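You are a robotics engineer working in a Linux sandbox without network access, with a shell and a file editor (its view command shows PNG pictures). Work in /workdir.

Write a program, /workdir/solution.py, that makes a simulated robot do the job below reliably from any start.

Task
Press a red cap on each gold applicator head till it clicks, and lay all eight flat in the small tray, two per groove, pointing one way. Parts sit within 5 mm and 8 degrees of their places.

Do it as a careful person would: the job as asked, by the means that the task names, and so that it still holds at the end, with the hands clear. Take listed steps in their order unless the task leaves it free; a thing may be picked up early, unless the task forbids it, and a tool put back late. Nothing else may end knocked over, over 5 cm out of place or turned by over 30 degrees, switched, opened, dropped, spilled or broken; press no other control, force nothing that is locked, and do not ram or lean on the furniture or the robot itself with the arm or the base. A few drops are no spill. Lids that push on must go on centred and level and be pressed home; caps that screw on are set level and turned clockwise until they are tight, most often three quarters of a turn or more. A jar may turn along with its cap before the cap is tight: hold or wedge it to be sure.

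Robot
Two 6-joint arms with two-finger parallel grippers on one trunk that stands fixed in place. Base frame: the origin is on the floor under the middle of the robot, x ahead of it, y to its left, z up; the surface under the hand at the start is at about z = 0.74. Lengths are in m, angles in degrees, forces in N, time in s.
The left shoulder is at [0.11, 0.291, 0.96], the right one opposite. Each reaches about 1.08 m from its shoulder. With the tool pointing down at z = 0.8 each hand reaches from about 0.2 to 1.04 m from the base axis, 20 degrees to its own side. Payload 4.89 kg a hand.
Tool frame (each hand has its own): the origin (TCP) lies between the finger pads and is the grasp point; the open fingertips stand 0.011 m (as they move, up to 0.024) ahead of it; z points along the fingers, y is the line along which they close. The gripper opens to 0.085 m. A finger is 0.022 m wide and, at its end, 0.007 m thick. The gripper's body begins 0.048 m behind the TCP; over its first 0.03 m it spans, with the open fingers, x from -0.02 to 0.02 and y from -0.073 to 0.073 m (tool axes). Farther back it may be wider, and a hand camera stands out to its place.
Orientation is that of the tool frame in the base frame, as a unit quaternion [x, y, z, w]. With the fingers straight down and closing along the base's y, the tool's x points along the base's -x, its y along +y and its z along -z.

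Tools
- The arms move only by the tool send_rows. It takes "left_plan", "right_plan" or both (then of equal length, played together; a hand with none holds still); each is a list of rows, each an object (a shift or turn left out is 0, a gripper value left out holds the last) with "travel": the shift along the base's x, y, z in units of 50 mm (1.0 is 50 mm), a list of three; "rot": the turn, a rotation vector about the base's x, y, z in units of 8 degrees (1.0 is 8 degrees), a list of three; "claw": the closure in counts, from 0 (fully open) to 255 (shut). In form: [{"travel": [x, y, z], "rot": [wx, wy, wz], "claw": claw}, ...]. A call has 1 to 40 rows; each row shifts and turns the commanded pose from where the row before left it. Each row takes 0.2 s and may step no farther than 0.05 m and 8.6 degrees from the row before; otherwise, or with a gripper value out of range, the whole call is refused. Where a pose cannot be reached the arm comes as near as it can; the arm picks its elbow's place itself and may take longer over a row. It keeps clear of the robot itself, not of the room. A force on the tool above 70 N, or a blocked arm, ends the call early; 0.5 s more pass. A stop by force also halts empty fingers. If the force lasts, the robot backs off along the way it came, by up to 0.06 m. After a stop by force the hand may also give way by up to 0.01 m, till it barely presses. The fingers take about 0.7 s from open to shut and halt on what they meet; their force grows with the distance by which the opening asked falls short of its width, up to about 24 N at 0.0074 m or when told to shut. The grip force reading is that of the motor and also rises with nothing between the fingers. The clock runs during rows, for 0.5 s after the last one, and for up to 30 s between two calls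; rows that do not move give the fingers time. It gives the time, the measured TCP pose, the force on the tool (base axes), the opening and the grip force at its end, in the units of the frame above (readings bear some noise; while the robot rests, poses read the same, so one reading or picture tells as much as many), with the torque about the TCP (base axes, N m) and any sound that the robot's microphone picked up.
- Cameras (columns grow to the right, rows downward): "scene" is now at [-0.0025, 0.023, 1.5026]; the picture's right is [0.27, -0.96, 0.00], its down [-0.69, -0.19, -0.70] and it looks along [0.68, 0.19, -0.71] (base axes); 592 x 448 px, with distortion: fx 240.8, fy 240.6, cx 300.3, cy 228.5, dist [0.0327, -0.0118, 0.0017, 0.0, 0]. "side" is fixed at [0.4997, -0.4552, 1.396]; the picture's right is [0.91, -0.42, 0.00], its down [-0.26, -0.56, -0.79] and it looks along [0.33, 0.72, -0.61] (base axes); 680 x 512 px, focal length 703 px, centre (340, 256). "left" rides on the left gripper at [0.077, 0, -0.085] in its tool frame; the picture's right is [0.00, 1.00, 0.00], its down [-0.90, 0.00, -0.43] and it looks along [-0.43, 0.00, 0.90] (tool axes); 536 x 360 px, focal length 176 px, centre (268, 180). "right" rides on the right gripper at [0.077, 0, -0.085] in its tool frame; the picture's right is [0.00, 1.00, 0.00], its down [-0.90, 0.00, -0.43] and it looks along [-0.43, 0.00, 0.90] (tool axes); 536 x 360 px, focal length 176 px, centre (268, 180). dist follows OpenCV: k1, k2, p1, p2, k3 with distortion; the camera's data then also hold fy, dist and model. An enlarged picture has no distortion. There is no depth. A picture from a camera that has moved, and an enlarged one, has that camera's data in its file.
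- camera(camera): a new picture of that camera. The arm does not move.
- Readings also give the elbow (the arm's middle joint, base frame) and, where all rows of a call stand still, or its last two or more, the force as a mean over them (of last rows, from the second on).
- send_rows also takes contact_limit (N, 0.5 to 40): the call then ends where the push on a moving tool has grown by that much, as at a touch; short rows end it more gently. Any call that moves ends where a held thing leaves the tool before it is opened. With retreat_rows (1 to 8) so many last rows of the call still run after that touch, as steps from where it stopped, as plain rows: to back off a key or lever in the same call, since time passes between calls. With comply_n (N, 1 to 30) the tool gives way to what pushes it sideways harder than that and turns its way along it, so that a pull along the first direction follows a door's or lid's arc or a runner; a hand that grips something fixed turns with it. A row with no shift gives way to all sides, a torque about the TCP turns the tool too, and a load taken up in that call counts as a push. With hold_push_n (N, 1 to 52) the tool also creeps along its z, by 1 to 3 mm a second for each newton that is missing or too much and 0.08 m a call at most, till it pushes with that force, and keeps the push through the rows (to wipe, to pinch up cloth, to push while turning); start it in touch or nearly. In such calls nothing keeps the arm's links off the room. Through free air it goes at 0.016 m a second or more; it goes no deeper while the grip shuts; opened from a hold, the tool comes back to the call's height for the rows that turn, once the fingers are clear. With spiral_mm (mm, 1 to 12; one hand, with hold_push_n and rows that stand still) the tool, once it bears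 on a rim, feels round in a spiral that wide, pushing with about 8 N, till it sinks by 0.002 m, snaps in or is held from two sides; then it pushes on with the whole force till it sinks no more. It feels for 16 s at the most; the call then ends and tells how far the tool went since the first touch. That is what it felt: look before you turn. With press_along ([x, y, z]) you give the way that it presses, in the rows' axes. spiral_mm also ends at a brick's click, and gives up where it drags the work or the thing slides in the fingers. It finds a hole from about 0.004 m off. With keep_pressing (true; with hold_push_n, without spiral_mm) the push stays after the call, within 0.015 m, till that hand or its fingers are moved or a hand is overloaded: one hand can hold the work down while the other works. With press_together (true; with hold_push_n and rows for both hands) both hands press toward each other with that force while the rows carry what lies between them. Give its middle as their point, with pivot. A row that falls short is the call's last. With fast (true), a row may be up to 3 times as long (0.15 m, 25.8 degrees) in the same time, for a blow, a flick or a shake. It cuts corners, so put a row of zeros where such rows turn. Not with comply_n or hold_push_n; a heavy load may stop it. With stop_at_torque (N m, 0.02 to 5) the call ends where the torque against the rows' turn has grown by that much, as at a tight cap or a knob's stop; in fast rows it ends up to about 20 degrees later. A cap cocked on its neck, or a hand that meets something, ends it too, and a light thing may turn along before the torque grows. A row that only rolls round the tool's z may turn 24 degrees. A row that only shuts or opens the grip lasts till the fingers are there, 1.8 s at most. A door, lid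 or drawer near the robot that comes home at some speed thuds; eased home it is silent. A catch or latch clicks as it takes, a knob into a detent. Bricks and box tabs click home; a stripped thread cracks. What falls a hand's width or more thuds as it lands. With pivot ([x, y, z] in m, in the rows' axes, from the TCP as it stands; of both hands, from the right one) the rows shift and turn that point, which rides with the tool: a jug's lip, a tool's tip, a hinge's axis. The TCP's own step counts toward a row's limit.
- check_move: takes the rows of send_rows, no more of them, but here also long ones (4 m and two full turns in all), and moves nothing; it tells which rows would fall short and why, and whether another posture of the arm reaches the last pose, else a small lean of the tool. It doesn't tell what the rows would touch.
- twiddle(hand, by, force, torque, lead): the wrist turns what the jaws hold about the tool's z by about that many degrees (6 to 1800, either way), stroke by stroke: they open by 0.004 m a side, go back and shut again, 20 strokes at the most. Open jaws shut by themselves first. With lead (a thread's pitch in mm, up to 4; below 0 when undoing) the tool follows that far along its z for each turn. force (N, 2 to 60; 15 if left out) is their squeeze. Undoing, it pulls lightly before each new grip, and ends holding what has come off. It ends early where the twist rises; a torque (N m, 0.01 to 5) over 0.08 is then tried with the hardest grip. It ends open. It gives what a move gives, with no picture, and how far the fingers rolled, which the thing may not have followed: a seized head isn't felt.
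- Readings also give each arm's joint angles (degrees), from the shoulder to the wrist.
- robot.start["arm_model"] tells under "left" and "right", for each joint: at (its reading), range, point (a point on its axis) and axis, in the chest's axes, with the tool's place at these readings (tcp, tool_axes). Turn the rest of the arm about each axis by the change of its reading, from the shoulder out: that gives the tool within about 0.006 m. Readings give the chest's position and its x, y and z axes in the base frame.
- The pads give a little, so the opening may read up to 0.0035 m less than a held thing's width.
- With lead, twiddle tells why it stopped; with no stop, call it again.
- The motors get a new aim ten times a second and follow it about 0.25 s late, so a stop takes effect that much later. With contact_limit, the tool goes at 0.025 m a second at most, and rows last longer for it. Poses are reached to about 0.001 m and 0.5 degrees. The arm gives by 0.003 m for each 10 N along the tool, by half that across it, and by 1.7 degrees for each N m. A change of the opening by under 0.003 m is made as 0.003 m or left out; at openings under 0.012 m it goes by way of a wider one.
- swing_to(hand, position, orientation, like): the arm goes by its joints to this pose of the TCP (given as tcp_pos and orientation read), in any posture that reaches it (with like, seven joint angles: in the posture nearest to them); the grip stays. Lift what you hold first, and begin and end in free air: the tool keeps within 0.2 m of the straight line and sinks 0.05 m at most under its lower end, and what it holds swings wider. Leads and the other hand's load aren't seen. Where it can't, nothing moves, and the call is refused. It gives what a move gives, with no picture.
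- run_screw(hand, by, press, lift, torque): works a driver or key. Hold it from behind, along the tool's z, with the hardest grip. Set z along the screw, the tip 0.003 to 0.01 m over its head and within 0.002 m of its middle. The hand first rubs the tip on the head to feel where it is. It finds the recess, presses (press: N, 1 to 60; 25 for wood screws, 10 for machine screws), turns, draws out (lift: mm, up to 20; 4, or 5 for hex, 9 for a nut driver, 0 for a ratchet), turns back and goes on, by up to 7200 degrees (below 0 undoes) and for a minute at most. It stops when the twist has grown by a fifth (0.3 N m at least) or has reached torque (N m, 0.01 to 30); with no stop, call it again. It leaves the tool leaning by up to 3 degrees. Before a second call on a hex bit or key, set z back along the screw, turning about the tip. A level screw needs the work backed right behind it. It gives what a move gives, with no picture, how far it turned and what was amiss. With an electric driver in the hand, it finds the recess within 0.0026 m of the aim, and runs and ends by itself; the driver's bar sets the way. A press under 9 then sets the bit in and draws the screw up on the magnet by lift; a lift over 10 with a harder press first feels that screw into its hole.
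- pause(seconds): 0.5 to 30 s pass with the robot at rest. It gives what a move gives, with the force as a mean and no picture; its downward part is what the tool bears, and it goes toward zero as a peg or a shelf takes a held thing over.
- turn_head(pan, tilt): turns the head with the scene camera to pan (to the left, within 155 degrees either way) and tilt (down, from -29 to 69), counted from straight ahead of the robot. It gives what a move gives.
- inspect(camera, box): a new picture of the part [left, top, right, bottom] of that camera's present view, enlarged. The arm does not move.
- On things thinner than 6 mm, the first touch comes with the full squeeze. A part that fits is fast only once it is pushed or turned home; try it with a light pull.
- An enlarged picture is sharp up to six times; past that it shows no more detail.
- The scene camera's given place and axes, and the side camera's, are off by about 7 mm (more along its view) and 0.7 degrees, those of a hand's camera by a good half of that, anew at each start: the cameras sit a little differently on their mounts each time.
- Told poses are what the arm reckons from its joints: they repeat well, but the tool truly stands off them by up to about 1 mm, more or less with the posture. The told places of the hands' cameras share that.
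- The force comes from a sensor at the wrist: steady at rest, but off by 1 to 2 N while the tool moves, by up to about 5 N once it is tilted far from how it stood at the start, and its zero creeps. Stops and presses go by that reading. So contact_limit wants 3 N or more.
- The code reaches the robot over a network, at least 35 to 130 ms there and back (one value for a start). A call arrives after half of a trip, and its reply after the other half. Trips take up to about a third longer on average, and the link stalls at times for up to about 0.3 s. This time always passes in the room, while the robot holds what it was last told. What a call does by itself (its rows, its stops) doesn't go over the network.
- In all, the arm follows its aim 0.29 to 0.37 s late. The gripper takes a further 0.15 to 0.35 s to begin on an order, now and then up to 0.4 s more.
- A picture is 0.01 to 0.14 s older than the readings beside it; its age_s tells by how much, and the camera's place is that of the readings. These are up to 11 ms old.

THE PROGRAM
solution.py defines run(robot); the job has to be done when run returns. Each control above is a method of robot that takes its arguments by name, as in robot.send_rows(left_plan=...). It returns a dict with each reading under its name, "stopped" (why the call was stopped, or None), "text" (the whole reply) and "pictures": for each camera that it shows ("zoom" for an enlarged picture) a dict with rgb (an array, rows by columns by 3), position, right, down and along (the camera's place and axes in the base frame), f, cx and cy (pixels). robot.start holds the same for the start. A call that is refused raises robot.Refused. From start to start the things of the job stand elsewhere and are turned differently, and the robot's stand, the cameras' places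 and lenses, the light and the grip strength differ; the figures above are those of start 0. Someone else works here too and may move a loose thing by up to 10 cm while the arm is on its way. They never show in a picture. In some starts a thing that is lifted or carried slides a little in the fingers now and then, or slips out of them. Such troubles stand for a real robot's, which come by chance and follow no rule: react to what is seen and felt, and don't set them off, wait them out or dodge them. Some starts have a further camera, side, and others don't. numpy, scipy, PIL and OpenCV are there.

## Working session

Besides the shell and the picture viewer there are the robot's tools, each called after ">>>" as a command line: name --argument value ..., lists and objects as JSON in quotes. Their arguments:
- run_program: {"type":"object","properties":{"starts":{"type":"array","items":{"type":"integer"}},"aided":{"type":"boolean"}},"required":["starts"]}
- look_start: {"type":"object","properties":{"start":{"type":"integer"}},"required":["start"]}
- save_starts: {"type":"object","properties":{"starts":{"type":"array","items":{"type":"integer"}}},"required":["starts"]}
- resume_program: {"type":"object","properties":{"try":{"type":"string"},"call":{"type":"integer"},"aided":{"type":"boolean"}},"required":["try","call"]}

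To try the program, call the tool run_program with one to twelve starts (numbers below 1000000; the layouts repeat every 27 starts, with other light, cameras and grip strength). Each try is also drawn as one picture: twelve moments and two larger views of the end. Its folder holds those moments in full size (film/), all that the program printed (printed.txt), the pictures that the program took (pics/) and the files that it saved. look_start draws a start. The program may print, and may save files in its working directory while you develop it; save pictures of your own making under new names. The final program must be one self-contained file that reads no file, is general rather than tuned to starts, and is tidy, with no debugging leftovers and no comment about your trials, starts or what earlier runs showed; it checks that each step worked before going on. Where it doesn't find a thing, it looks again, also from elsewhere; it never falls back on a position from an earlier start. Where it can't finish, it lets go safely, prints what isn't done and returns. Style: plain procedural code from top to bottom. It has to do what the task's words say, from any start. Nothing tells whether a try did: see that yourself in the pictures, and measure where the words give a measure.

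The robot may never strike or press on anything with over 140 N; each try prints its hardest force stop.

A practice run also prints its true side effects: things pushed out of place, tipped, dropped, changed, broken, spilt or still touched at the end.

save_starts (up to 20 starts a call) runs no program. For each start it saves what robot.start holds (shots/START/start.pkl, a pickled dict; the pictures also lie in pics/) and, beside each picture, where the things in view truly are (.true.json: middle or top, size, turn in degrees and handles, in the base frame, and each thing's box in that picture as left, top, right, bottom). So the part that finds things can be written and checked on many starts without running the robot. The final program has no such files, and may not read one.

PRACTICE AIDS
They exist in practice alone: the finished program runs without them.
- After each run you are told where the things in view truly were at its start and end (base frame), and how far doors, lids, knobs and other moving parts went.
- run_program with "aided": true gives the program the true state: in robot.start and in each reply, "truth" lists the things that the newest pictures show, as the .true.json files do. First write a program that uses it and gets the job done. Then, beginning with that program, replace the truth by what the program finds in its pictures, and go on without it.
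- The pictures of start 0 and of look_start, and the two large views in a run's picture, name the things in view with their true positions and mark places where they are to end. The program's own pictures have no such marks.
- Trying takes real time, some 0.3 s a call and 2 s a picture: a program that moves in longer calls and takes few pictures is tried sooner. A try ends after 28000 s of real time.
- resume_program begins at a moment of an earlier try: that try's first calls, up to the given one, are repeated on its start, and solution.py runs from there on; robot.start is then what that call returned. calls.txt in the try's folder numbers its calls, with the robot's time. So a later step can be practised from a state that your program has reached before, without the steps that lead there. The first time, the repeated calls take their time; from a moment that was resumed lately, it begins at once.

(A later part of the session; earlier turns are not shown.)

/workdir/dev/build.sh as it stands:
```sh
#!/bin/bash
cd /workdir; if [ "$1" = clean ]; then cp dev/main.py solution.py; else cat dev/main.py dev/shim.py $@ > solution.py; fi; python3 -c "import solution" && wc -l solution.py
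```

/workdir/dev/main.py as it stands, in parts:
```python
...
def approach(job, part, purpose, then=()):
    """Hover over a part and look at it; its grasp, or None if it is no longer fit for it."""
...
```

```bash
cd /workdir; sed -n 900,1381p dev/main.py
```

```text
        return
    face = apply(cap.pose, ovals([(np.sign(eye[0]) * 21, width, width / 2) for width in (12, 16, 20, 23)], 2.4))
    blue = cv2.GaussianBlur(view.rgb[..., 2], (0, 0), 1)
    dark, bright = np.percentile(sample(blue, project(view.camera, face)), (18, 85))
    if (dark ** 2 < 0.19 * bright * np.median(blue[view.table])) != (eye[0] < 0):
        cap.pose = cap.pose @ turn(z=180)
    cap.mouth_known = True


def examine(job, part):
    """Measure a part from close by, from two sides unless it plainly lies flat."""
    beneath = settled(job) if state_of(job, part) == 'astray' else []
    view = set_apart(look(job, points_of(part), 0.018), beneath)
    found = refit(job, view, part, 0.012)
    if found is None:
        raise RuntimeError('a %s is not where it was' % part.kind)
    sights = [sight_of(job, view, found, 0.015)]
    if sights[0] and found.error > GOOD_FIT:
        found = min(found, recognise(job, sights, part.kind), key=lambda option: doubt(job, option))
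    if sights[0] and not job.held and (found.error > GOOD_FIT or state_of(job, found) == 'astray'):
        about = shift(*found.pose[:3, 3])
        options = [about @ turn(z=angle) @ inv(about) @ shift(z=0.015) @ tool_pose(job) for angle in (90, -90, 50, -50)]
        aside = next((option for option in options if room(job, option) > 0), None)
        if aside is not None:
            travel(job, aside)
            sights.append(sight_of(job, set_apart(look(job, points_of(found), 0.018), beneath), found, 0.015))
        if len(sights) > 1 and sights[1]:
            found = recognise(job, sights, part.kind)
    if found.error > POOR_FIT:
        raise RuntimeError('what lies there does not look like a %s' % part.kind)
    if found.out > 0.026:
        raise RuntimeError('a head is not in its cap')
    if state_of(job, part) in ('groove', 'placed') and norm(found.pose[:3, 3] - part.pose[:3, 3]) > 0.012:
        raise RuntimeError('things in the tray have moved')
    if part.kind == 'cap' and found.pose[:3, 0] @ part.pose[:3, 0] < 0:
        found.pose = found.pose @ turn(z=180)
    part.mouth_known &= bool(found.pose[:3, 0] @ part.pose[:3, 0] > 0.8)
    part.pose = found.pose if found.pose[2, 2] > -0.1 else found.pose @ turn(x=180)
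    part.out, part.error = 0.0 if part.clicked else found.out, found.error
    if part.kind == 'cap' and not part.mouth_known:
        find_mouth(view, part)


# ---------------------------------------------------------------- grasping

def holds(part, purpose):
    """Ways to hold a part: closing axis, width, point on its x, least and wanted depth, cost."""
    middle = -0.012 if part.kind == 'head' else 0.0
    if purpose == 'insert':
        return [(1, WIDTH, -LENGTH['head'] / 2, 0.002, 0.0045, 0)]
    if purpose == 'lay':
        return [(1, WIDTH, 0.0, 0.002, 0.0025, 0)]
    if purpose == 'squeeze':
        return [(0, length(part), 0.0, 0.004, 0.007, 0)]
    # A head's tip is round and lies low, so it easily pops out of a hold from end to end.
    least, cost = (0.002, 35) if part.kind == 'head' else (-0.005, 6)
    return [(1, WIDTH, middle, 0.0015, 0.005, 0), (2, THICKNESS, middle, 0.002, 0.005, 8),
            (0, length(part), 0.0, least, 0.005, cost)]


def spare_height(job, tool, gap, widest=None):
    """How high the fingertips stand over the table or tray under them."""
    tips = apply(tool, tip_corners(gap, widest))
    return (tips[:, 2] - job.table - TRAY_HEIGHT * over_tray(job, tips, 0.001)).min()


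def plan_grasp(job, part, purpose, then=()):
    """The best grasp of a part that also lets the hand bring it to the poses `then`."""
    rough = purpose == 'move'
    here, near, options = tool_pose(job), obstacles(job, part), []
    for hold, sign in itertools.product(holds(part, purpose), (1, -1)):
        closing = sign * part.pose[:3, hold[0]]
        if abs(closing[2]) > 0.6:
            continue
        down = closing[2] * closing - (0, 0, 1)
        down /= norm(down)
        square = frame(np.c_[np.cross(closing, down), closing, down], apply(part.pose, [hold[2], 0, 0]))
        base = hold[5] + 0.01 * norm(turn_between(here, square))
        base += 4 * (purpose == 'insert' and square[:3, 0] @ part.pose[:3, 0] < 0)
        base += 25 * sum(norm(tool[:2, 3] - square[:2, 3]) < 0.02 and abs(tool[:3, 1] @ closing) > 0.8
                         for tool in job.failed_grasps)
        rolls, twists = (0, -4, 4, -8, 8) if rough else (0,), (0, -15, 15, -30, 30) if rough else (0,)
        for pitch, roll in itertools.product(range(-35, 36, 5), rolls):
            tool = square @ turn(x=roll) @ turn(y=pitch)
            slants = np.degrees(np.arccos(np.minimum(np.abs(tool[:3, 2] @ np.c_[(0, 0, 1), part.pose[:3, 2]]), 1)))
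            for twist, margin in itertools.product(twists, (0.014, 0.0055)):
                cost = base + 0.008 * slants @ slants + 1.2 * abs(roll) + 0.4 * abs(twist) + 3 * (margin < 0.01)
                options.append((cost, len(options), hold, tool, roll, twist, margin))
    best = None
    for cost, _, (_, width, _, least, wanted, _), square, roll, twist, margin in sorted(options):
        if best and cost >= best.cost:
            break
        opening = min(OPEN, width + margin + 0.0005 * abs(twist))
        advance = shift(z=wanted - fingertip(width))
        tool = square @ turn(z=twist) @ advance
        short = max(0.0, 0.0013 - spare_height(job, tool, width, opening)) / -tool[2, 2]
        if wanted - short < least + width / 3 * np.radians(abs(roll)) or opening < width + 0.005:
            continue
        tool = tool @ shift(z=-short)
        grip = inv(square @ advance @ shift(z=-short)) @ part.pose
        spare = min(room(job, pose) for pose in [tool, tool @ shift(z=-0.035)] + [goal @ inv(grip) for goal in then])
        if spare < 0:
            continue
        clear = clearance(tool @ shift(z=fingertip(width) - fingertip(opening)), opening, near)
        cost += 400 * max(0.0, 0.02 - spare) + 3000 * max(0.0, 0.004 - clear) + 30 * (clear < 0)
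        if (rough or clear > 0.001) and (best is None or cost < best.cost):
            best = SimpleNamespace(cost=cost, tool=tool, grip=grip, opening=opening, width=width)
    return best


def approach(job, part, purpose, then=()):
    """Hover over a part and look at it; its grasp, or None if it is no longer fit for it."""
    grasp, state = plan_grasp(job, part, purpose, then), state_of(job, part)
    if grasp:
        travel(job, raised(job, grasp.tool, grasp.opening), grasp.opening)
    else:
        hover = within_room(job, pointing_down(part.pose[:3, 3] + (0, 0, 0.07), 0))
        if hover is None:
            raise RuntimeError('a %s cannot be reached' % part.kind)
        travel(job, hover, OPEN)
    examine(job, part)
    return plan_grasp(job, part, purpose, then) if state_of(job, part) == state else None


def straddle(job, grasp):
    """Bring the open fingers down round the part."""
    hover, here = raised(job, grasp.tool, grasp.opening), tool_pose(job)
    if norm(hover[:3, 3] - here[:3, 3]) > 0.01 or norm(turn_between(here, hover)) > 6:
        travel(job, hover, grasp.opening)
    elif abs(finger_gap(job) - grasp.opening) > 0.003:
        set_gap(job, grasp.opening)
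    if descend(job, grasp.tool) > 0.002:
        job.failed_grasps.append(grasp.tool)
        raise RuntimeError('the fingers met something on the way down')


def take(job, part, grasp, tolerance):
    """Grip a part and make sure by the opening that it is held."""
    straddle(job, grasp)
    off = (inv(tool_pose(job)) @ grasp.tool)[:3, 3]
    asked = grasp.width - 0.0055
    set_gap(job, asked)
    if not grasp.width - 0.0042 < finger_gap(job) < grasp.width + tolerance:
        job.failed_grasps.append(grasp.tool)
        set_gap(job, grasp.opening)
        raise RuntimeError('the grip on a %s failed' % part.kind)
    job.parts = besides(job.parts, part)
    job.held = SimpleNamespace(part=part, grip=shift(off[0], 0, off[2]) @ grasp.grip, asked=asked, taken_at=grasp.tool)


def carried(job, tool):
    part = new_part(job.held.part.kind, tool @ job.held.grip, job.held.part.out)
    part.clicked = True
    return part


def check_hold(job):
    """See whether the part has slid in the fingers, and allow for it."""
    tool = tool_pose(job)
    expected = carried(job, tool)
    sight = sight_of(job, look(job, points_of(expected), 0.012), expected, 0.008)
    if sight is None:
        raise RuntimeError('the part does not show between the fingers')
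    found = fit([sight], expected, SLIDING, expected.pose[:3, :3])
    tipped = fit([sight], found, TIPPING, expected.pose[:3, :3])
    if tipped.error < found.error - 0.3:
        found = tipped
    if found.error > POOR_FIT:
        raise RuntimeError('the part does not sit in the fingers as it did')
    job.held.grip = inv(tool) @ found.pose


def let_go(job, pose, margin):
    """Open the fingers; the part should then lie at this pose."""
    part, job.held = job.held.part, None
    part.pose = pose
    job.parts.append(part)
    set_gap(job, min(OPEN, finger_gap(job) + margin))


def work_spots(job, near, yaw):
    """Poses on the bare table with room to work, the handiest first."""
    space = free_space(job)
    places = GRID[::3, ::3][space[::3, ::3] > 0.03]
    places = places[np.abs(norm(places - job.shoulder[:2]) - 0.61) < 0.25]
    remote = norm(places - near[:2])
    heads = np.array([part.pose[:2, 3] for part in job.parts if part.kind == 'head']).reshape(-1, 2)
    if len(heads):
        remote = remote + 0.4 * norm(places[:, None] - heads).min(1)
    for place in job.troubles:
        remote = remote + 0.1 * (norm(places - place) < 0.04)
    # After each hitch things are laid another way round, so that it does not repeat itself.
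    yaw, yaws = yaw + 50 * len(job.troubles), np.arange(-180, 180, 30)
    widths = np.array([lane_width(space, places, yaw + change) for change in yaws])
    cost = remote + 0.0004 * np.abs(yaws)[:, None] + 5 * np.maximum(0.05 - widths, 0) + 1.0 * (widths < 0.038)
    for index in np.argsort(cost, axis=None)[:6000]:
        change, place = np.unravel_index(index, cost.shape)
        spot = shift(*places[place], job.table) @ turn(z=yaw + yaws[change])
        if all(room(job, spot @ pointing_down((x, 0, 0.028), 180)) > 0.02 for x in (-0.075, 0)):
            yield spot


def laying_flat(job, most_lean):
    """The tool over a spot where the held part lies as flat as this much lean allows."""
    tool = lying(job.held.part.kind) @ inv(job.held.grip)
    lean = lean_of(tool)
    tool = spin(-lean * max(0.0, 1 - most_lean / max(norm(lean), 1))) @ tool
    lowest = min(points_of(carried(job, tool))[:, 2].min(), apply(tool, tip_corners(finger_gap(job)))[:, 2].min())
    return shift(z=-lowest - 0.002) @ tool


def put_down(job):
    """Lay what the hand holds flat on a bare spot of the table."""
    if job.held.grip[2, 2] > 0:
        job.held.grip = job.held.grip @ turn(x=180)
    tools = [laying_flat(job, lean) for lean in (25, 20, 15, 10, 0)]
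    tool = next((tool for tool in tools if apply(tool, HAND[-8:])[:, 2].min() > 0.041), tools[-1])
    for attempt in range(3):
        now = carried(job, tool_pose(job)).pose
        spot = next((s for s in work_spots(job, now[:3, 3], yaw_of(now)) if room(job, s @ tool) > 0.01), None)
        if spot is None:
            raise RuntimeError('there is no room to put a part down')
        travel(job, raised(job, spot @ tool, finger_gap(job), straight_up=True))
        if descend(job, spot @ tool) < 0.008 or attempt == 2:
            return let_go(job, spot @ lying(job.held.part.kind), 0.012)
        job.bare &= norm(GRID - spot[:2, 3]) > 0.05


def put_down_here(job):
    """Lower the hand till what it holds touches, and let go."""
    here = tool_pose(job)
    try:
        descend(job, shift(z=job.table - 0.002 - points_of(carried(job, here))[:, 2].min()) @ here, slow=0.02)
    finally:
        if job.held:
            let_go(job, carried(job, tool_pose(job)).pose, 0.012)


def free_hand(job):
    """Set down anything still held, on a bare spot if that can be done."""
    for way in (put_down, put_down_here):
        try:
            if job.held:
                way(job)
        except (*HITCHES, job.robot.Refused) as hitch:
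            print('Hitch:', hitch)


# ---------------------------------------------------------------- the steps of the job

def hitches_at(job, part):
    return sum(norm(part.pose[:2, 3] - place) < 0.02 for place in job.troubles)


def way_out(job, part):
    """The shift that takes a part toward the most open stretch of table."""
    # The fingertips slide off a head's sloping top unless they draw it collar first.
    angles = range(115, 246, 10) if part.kind == 'head' else range(0, 360, 10)
    ways = np.array([turn(z=yaw_of(part.pose) + angle)[:3, 0] for angle in angles])
    ahead = cells(part.pose[:3, 3] + ways[:, None] * np.arange(0.02, 0.07, 0.01)[:, None])
    space = np.minimum(free_space(job, part)[ahead], 0.04) + np.minimum(job.to_tall[ahead], 0.12)
    return shift(*0.04 * ways[space.sum(1).argmax()])


def draw_out(job, part):
    """Press the shut fingertips lightly on a hemmed-in part and draw it into the open."""
    way = way_out(job, part)
    crest = np.r_[apply(part.pose, [-0.016 * (part.kind == 'head'), 0, 0])[:2], points_of(part)[:, 2].max()]
    options = [pointing_down(crest, yaw, pitch) @ shift(z=-fingertip(0))
               for pitch in (0, 10, -10, 20, -20) for yaw in sorted(range(-180, 180, 30), key=abs)]
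    tool = next((tool for tool in options if min(room(job, tool), room(job, way @ tool)) > 0), None)
    if tool is None:
        raise RuntimeError('a %s cannot be reached' % part.kind)
    travel(job, raised(job, tool, 0.0), 0.0)
    descend(job, tool @ shift(z=0.004), slow=0.01)
    send(job, [{}] + rows_between(tool_pose(job), way @ tool_pose(job), 0.003), hold_push_n=3)
    part.pose = way @ part.pose


def move_aside(job, part):
    """Bring a part from a groove or an awkward place to a bare spot."""
    state = state_of(job, part)
    grasp = approach(job, part, 'move')
    # Where every grasp is awkward, drawing the part out and grasping it are tried by turns.
    awkward = grasp is None or (grasp.cost > AWKWARD_GRASP and hitches_at(job, part) % 2 == 0)
    if awkward and state_of(job, part) == state and not over_tray(job, part.pose[:3, 3]):
        draw_out(job, part)
    elif grasp:
        take(job, part, grasp, 0.015)
        put_down(job)


def check_cap(job, cap):
    """Look at a cap along its length to see how it lies and which end is open."""
    approach(job, cap, 'lay')
    if not cap.mouth_known and state_of(job, cap) == 'table':
        raise RuntimeError('the mouth of a cap does not show')


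def entry_poses(cap):
    """The head before the cap's mouth, and slid in as far as the cap lets it."""
    before = -(LENGTH['cap'] + LENGTH['head']) / 2 - 0.008
    return [cap.pose @ shift(before), cap.pose @ shift(-0.003)]


def insert(job, head, cap):
    """Take a head by its collar and slide it into a lying cap."""
    grasp = approach(job, head, 'insert', entry_poses(cap))
    if grasp is None:
        return
    take(job, head, grasp, 0.002)
    travel(job, raised(job, entry_poses(cap)[0] @ inv(job.held.grip), WIDTH, straight_up=True))
    check_hold(job)
    if job.held.grip[0, 0] > 0:
        examine(job, cap)
    start, end = (pose @ inv(job.held.grip) for pose in entry_poses(cap))
    if state_of(job, cap) != 'table' or not cap.mouth_known or room(job, start) < -0.004:
        raise RuntimeError('the cap does not lie ready for the head')
    if not 0.0015 < descend(job, shift(z=-0.0045) @ start, slow=0.0085) < 0.0095:
        raise RuntimeError('the head did not come down on the table')
    here = tool_pose(job)
    end[2, 3] = here[2, 3]
    if send(job, rows_between(here, end, 0.004) + [{}], contact_limit=8):
        send(job, [{}])
    job.parts = besides(job.parts, cap)
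    reached = inv(cap.pose) @ carried(job, tool_pose(job)).pose
    job.held.part = new_part('pair', cap.pose, 0.004)
    let_go(job, cap.pose @ shift(reached[0, 3] + (length(job.held.part) - LENGTH['head']) / 2), 0.010)


def squeeze(job, pair):
    """Press cap and head together end to end till they click."""
    grasp = approach(job, pair, 'squeeze')
    if grasp is None:
        return
    straddle(job, grasp)
    for _ in range(2):
        set_gap(job, 0.0)
        spare = finger_gap(job) - LENGTH['pair']
        pair.clicked = -0.002 < spare < (0.0012 if 'snap' in job.reading['text'] else 0.0008)
        set_gap(job, min(OPEN, max(finger_gap(job), LENGTH['pair']) + 0.012))
        if pair.clicked:
            pair.out = 0.0
            return
    raise RuntimeError('a cap did not click')


def free_slot(job):
    """A place in a groove that holds no bare cap, beside a finished part if there is one."""
    slots = []
    for groove in range(len(GROOVES)):
        inside = in_groove(job, groove)
        if len(inside) == 1 and state_of(job, inside[0]) == 'placed':
            other = (inv(job.tray.pose) @ inside[0].pose)[1, 3]
            slots.insert(0, (groove, (other - 3 * np.sign(other) * SLOT) / 2))
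        elif not inside:
            slots.append((groove, SLOT))
    return slots[0] if slots else None


def lay(job, pair, slot):
    """Take a finished part by its sides and lower it into its place."""
    grasp = approach(job, pair, 'lay', [slot_pose(job, *slot)])
    if grasp is None:
        return
    take(job, pair, grasp, 0.002)
    travel(job, raised(job, slot_pose(job, *slot) @ inv(job.held.grip), WIDTH, straight_up=True))
    follow_tray(job)
    check_hold(job)
    tool = slot_pose(job, *slot) @ inv(job.held.grip)
    tool = shift(z=max(0.0, 0.0008 - spare_height(job, tool, WIDTH))) @ tool
    if descend(job, tool) > 0.003:
        raise RuntimeError('the part did not go down into its groove')
    let_go(job, slot_pose(job, *slot), 0.008)
    travel(job, raised(job, tool_pose(job), finger_gap(job)))
    examine(job, pair)


def next_step(job):
    """The most pressing step with its arguments, or None when nothing is left to do."""
    def among(kinds, *states):
        found = [p for p in job.parts if p.kind in kinds and state_of(job, p) in states and hitches_at(job, p) < 5]
        return sorted(found, key=lambda p: hitches_at(job, p))

    def fits(part, purpose, then=()):
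        return hitches_at(job, part) < 2 and plan_grasp(job, part, purpose, then) is not None

    for part in among(LENGTH, 'astray') + among(['pair'], 'groove'):
        return move_aside, part
    slot = free_slot(job)
    for pair in among(['pair'], 'table'):
        if not pair.clicked:
            return (squeeze, pair) if fits(pair, 'squeeze') else (move_aside, pair)
        if slot:
            return (lay, pair, slot) if fits(pair, 'lay', [slot_pose(job, *slot)]) else (move_aside, pair)
    heads = among(['head'], 'table')
    for cap in among(['cap'], 'table') if heads else []:
        if not cap.mouth_known:
            return (check_cap, cap) if fits(cap, 'lay') else (move_aside, cap)
        start = entry_poses(cap)[0] @ pointing_down((-0.022, 0, 0.02), 180)
        if (lane_width(free_space(job, cap), cap.pose[:2, 3], yaw_of(cap.pose)) < 0.03
                or max(room(job, start), room(job, start @ turn(z=180))) < 0.005):
            return move_aside, cap
        head = min(heads, key=lambda p: norm(p.pose[:2, 3] - cap.pose[:2, 3]) + 0.1 * hitches_at(job, p))
        return (insert, head, cap) if fits(head, 'insert', entry_poses(cap)) else (move_aside, head)
    caps = among(['cap'], 'groove') if heads else []
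    caps.sort(key=lambda p: (hitches_at(job, p) // 2, len(in_groove(job, groove_of(job, p))), -groove_of(job, p)))
    return (move_aside, caps[0]) if caps else None


def placed_count(job):
    return sum(state_of(job, part) == 'placed' for part in job.parts)


def prepare(job):
    """Find the tray and the room round it, feel the table and calibrate the camera."""
    job.parts, job.cast = [], None
    map_table(job, [seek_tray(job)])
    feel_table(job)
    calibrate(job)


def park_right_arm(robot):
    here = shift(*robot.start['right_tcp_pos'])
    robot.send_rows(right_plan=rows_between(here, shift(0.42, -0.5, max(1.1, here[2, 3])), 0.045))


def lift_clear(job):
    here = tool_pose(job)
    job.robot.send_rows(left_plan=rows_between(here, shift(z=max(0.0, job.table + 0.15 - here[2, 3])) @ here, 0.02))


def run(robot):
    start = robot.start
    job = SimpleNamespace(robot=robot, reading=start, table=0.74, mount=np.zeros(6), cast=None, tray=None,
                          parts=[], held=None, troubles=[], failed_grasps=[])
    job.shoulder = np.add(start['chest position'], start['arm_model']['left']['point'][0])
    job.lens = camera_of(start['pictures']['left'], job.mount)
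    job.lens.pose = inv(tool_pose(job)) @ job.lens.pose
    park_right_arm(robot)

    prepared, surveyed, idle_surveys, shuffles, hitches = False, False, 0, 0, 0
    for _ in range(MAX_STEPS):
        step = None
        try:
            if not prepared:
                prepare(job)
                prepared = True
            if not surveyed:
                survey(job, wide=idle_surveys > 1)
                surveyed = True
                if placed_count(job) == COUNT:
                    break
            step = next_step(job)
            if step is None:
                surveyed, idle_surveys = False, idle_surveys + 1
                if idle_surveys > 3:
                    break
            else:
                place = step[1].pose[:2, 3].copy()
                # A part that lies astray may hide others or shift them as it is lifted.
                surveyed = state_of(job, step[1]) != 'astray'
                step[0](job, *step[1:])
                shuffles = shuffles + 1 if step[0] is move_aside else 0
                if shuffles > 2:
                    shuffles = 0
                    raise RuntimeError('moving things aside has not helped')
        except (*HITCHES, robot.Refused) as hitch:
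            print('Hitch:', hitch)
            surveyed, hitches = False, hitches + 1
            if step:
                job.troubles.append(place)
            free_hand(job)
            if hitches >= MAX_HITCHES:
                break

    lift_clear(job)
    done = placed_count(job)
    if done == COUNT:
        print('All eight heads are capped and lie in the tray.')
    else:
        print('Not done: %d of the %d capped heads are not in their places in the tray.' % (COUNT - done, COUNT))
```

```bash
cd /workdir; python3 - <<'E'
p='dev/main.py'
s=open(p).read()
old="""    part.pose = way @ part.pose


def move_aside"""
new="""    part.pose = way @ part.pose
    approach(job, part, 'move')


def move_aside"""
assert s.count(old)==1
s=s.replace(old,new)
old2='''"""Press the shut fingertips lightly on a hemmed-in part and draw it into the open."""'''
new2='''"""Press the shut fingertips lightly on a hemmed-in part, draw it into the open and see that it came."""'''
assert s.count(old2)==1
s=s.replace(old2,new2)
open(p,'w').write(s)
E
cat dev/resume.py dev/drawlog.py; bash dev/build.sh dev/resume.py dev/drawlog.py; ls runs | tail -20
```

```text
# ======== resume helper ========
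class _Res:
    def __init__(s,r):
        s.r=r; x=r.camera(camera='left'); s.start=dict(r.start); s.start['pictures']=x['pictures']
        s.start.setdefault('arm_model',{'left':{'point':[[0.06, 0.42, 0.0]]}}); s.start.setdefault('chest position',[0,0,0.96])
    def __getattr__(s,n): return getattr(s.r,n)
_run1=run
def run(robot): _run1(_Res(robot))


_wrap('send',lambda job,r,b,dt,rows,**k:k.get('hold_push_n') and _log('   push',b,job.reading['left_tcp_pos'],job.reading['left_wrist_force'],job.reading['stopped'],'lean',lean_of(tool_pose(job)),'yaw %.0f'%yaw_of(tool_pose(job))),lambda job,rows,**k:job.reading['left_tcp_pos'])
_wrap('approach',lambda job,r,b,dt,p,pur,*a:_log('  plan',pur,r and ('cost %.1f width %.0f'%(r.cost,r.width*1000),lean_of(r.tool),room(job,r.tool))))
1480 solution.py
039_start832
039_start835
040_start702
041_start702
042_start702
043_start702
044_start702
045_start892
045_start894
045_start896
045_start898
045_start900
045_start902
045_start904
045_start906
045_start908
045_start909
045_start911
045_start912
046_start898
```

>>> resume_program --try "045_start898" --call 309

```text
start 898: the program ran to its end; ended at 829 s after 95 calls; force stops 0; side effects: none; picture: runs/047_start898/film.png
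truly, at the start (base frame, m): small grooved tray middle [0.802, 0.133, 0.747], turned -102.0 degrees; gold applicator head middle [0.728, 0.319, 0.747], turned -20.0 degrees; gold applicator head middle [0.825, -0.064, 0.747], turned -65.0 degrees; gold applicator head middle [0.659, 0.408, 0.747], turned -163.0 degrees; gold applicator head middle [0.981, 0.223, 0.747], turned 36.0 degrees; gold applicator head middle [0.925, 0.309, 0.747], turned -49.0 degrees; gold applicator head middle [0.971, 0.121, 0.747], turned 162.0 degrees; gold applicator head middle [0.815, 0.279, 0.747], turned 30.0 degrees; gold applicator head middle [0.763, 0.0, 0.747], turned 87.0 degrees; red cap middle [0.887, 0.143, 0.752], turned -12.0 degrees; red cap middle [0.876, 0.09, 0.752], turned -12.0 degrees; red cap middle [0.834, 0.154, 0.752], turned -12.0 degrees; red cap middle [0.822, 0.098, 0.752], turned -12.0 degrees; red cap middle [0.782, 0.167, 0.752], turned -12.0 degrees; red cap middle [0.77, 0.112, 0.752], turned -12.0 degrees; red cap middle [0.728, 0.176, 0.752], turned -12.0 degrees
truly, at the end (base frame, m): small grooved tray middle [0.801, 0.128, 0.747], turned -102.0 degrees; gold applicator head middle [0.78, 0.16, 0.752], turned -12.0 degrees; gold applicator head middle [0.834, 0.151, 0.752], turned -12.0 degrees; gold applicator head middle [0.728, 0.174, 0.752], turned -12.0 degrees; gold applicator head middle [0.77, 0.111, 0.752], turned -12.0 degrees; gold applicator head middle [0.823, 0.099, 0.752], turned -12.0 degrees; gold applicator head middle [0.717, 0.122, 0.752], turned -12.0 degrees; gold applicator head middle [0.875, 0.087, 0.752], turned -12.0 degrees; gold applicator head middle [0.886, 0.139, 0.752], turned -12.0 degrees; red cap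 middle [0.874, 0.08, 0.752], turned -12.0 degrees; red cap middle [0.885, 0.132, 0.752], turned -12.0 degrees; red cap middle [0.821, 0.092, 0.752], turned -12.0 degrees; red cap middle [0.832, 0.144, 0.752], turned -12.0 degrees; red cap middle [0.768, 0.104, 0.752], turned -12.0 degrees; red cap middle [0.779, 0.153, 0.752], turned -12.0 degrees; red cap middle [0.715, 0.115, 0.752], turned -12.0 degrees
Hitch: a head is not where it was
All eight heads are capped and lie in the tray.
```

```bash
cd /workdir; grep -n -i -E "push|plan |hitch|move_aside|draw" runs/047_start898/log.txt | head -30; cp dev/main.py dev/main_048.py; bash dev/build.sh clean; cmp solution.py dev/main.py && echo same; awk 'length>120' solution.py | wc -l
```

```text
17: 699.3 p015   plan lay ('cost 0.0 width 31', array([ 0., -0.,  0.]), np.float64(0.06476830813166493))
18: 699.3 p015 MOVE_ASIDE head[970.3 120.1 746.8] yaw 71.6 up 0.99 out 0.0 err 0.23 table
20: 702.0 p016   plan move ('cost 52.1 width 44', array([-12.8, -11.6,   0. ]), np.float64(0.02620289692615832))
21: 702.0 p016 DRAW_OUT head[970.9 120.4 746.8] yaw 71.7 up 0.99 out 0.0 err 0.10 table
23: 713.5 p016    push [0.9632, 0.107, 0.783] [0.9355, 0.0775, 0.7776] [0.3, 0.8, -0.1] None lean [-5.2 -8.8  0. ] yaw -30
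37: 734.7 p023   plan lay ('cost 0.0 width 31', array([ 0., -0.,  0.]), np.float64(0.06476830813166493))
38: 734.7 p023 MOVE_ASIDE head[970.9 120.8 746.8] yaw 75.4 up 0.99 out 0.0 err 0.24 table
40: 737.5 p024   plan move ('cost 31.4 width 31', array([-11.7,  -5.1,   0. ]), np.float64(0.0009644847111196508))
49: 764.0 p025   plan insert ('cost 0.5 width 31', array([ 1.7, -4.7,  0. ]), np.float64(0.05442592948581507))
59: 788.1 p028   plan squeeze ('cost 0.0 width 56', array([ 0., -0.,  0.]), np.float64(0.05643233473380929))
67: 803.0 p029   plan lay ('cost 0.0 width 31', array([ 0., -0.,  0.]), np.float64(0.06476830813166493))
1382 solution.py
same
0
```

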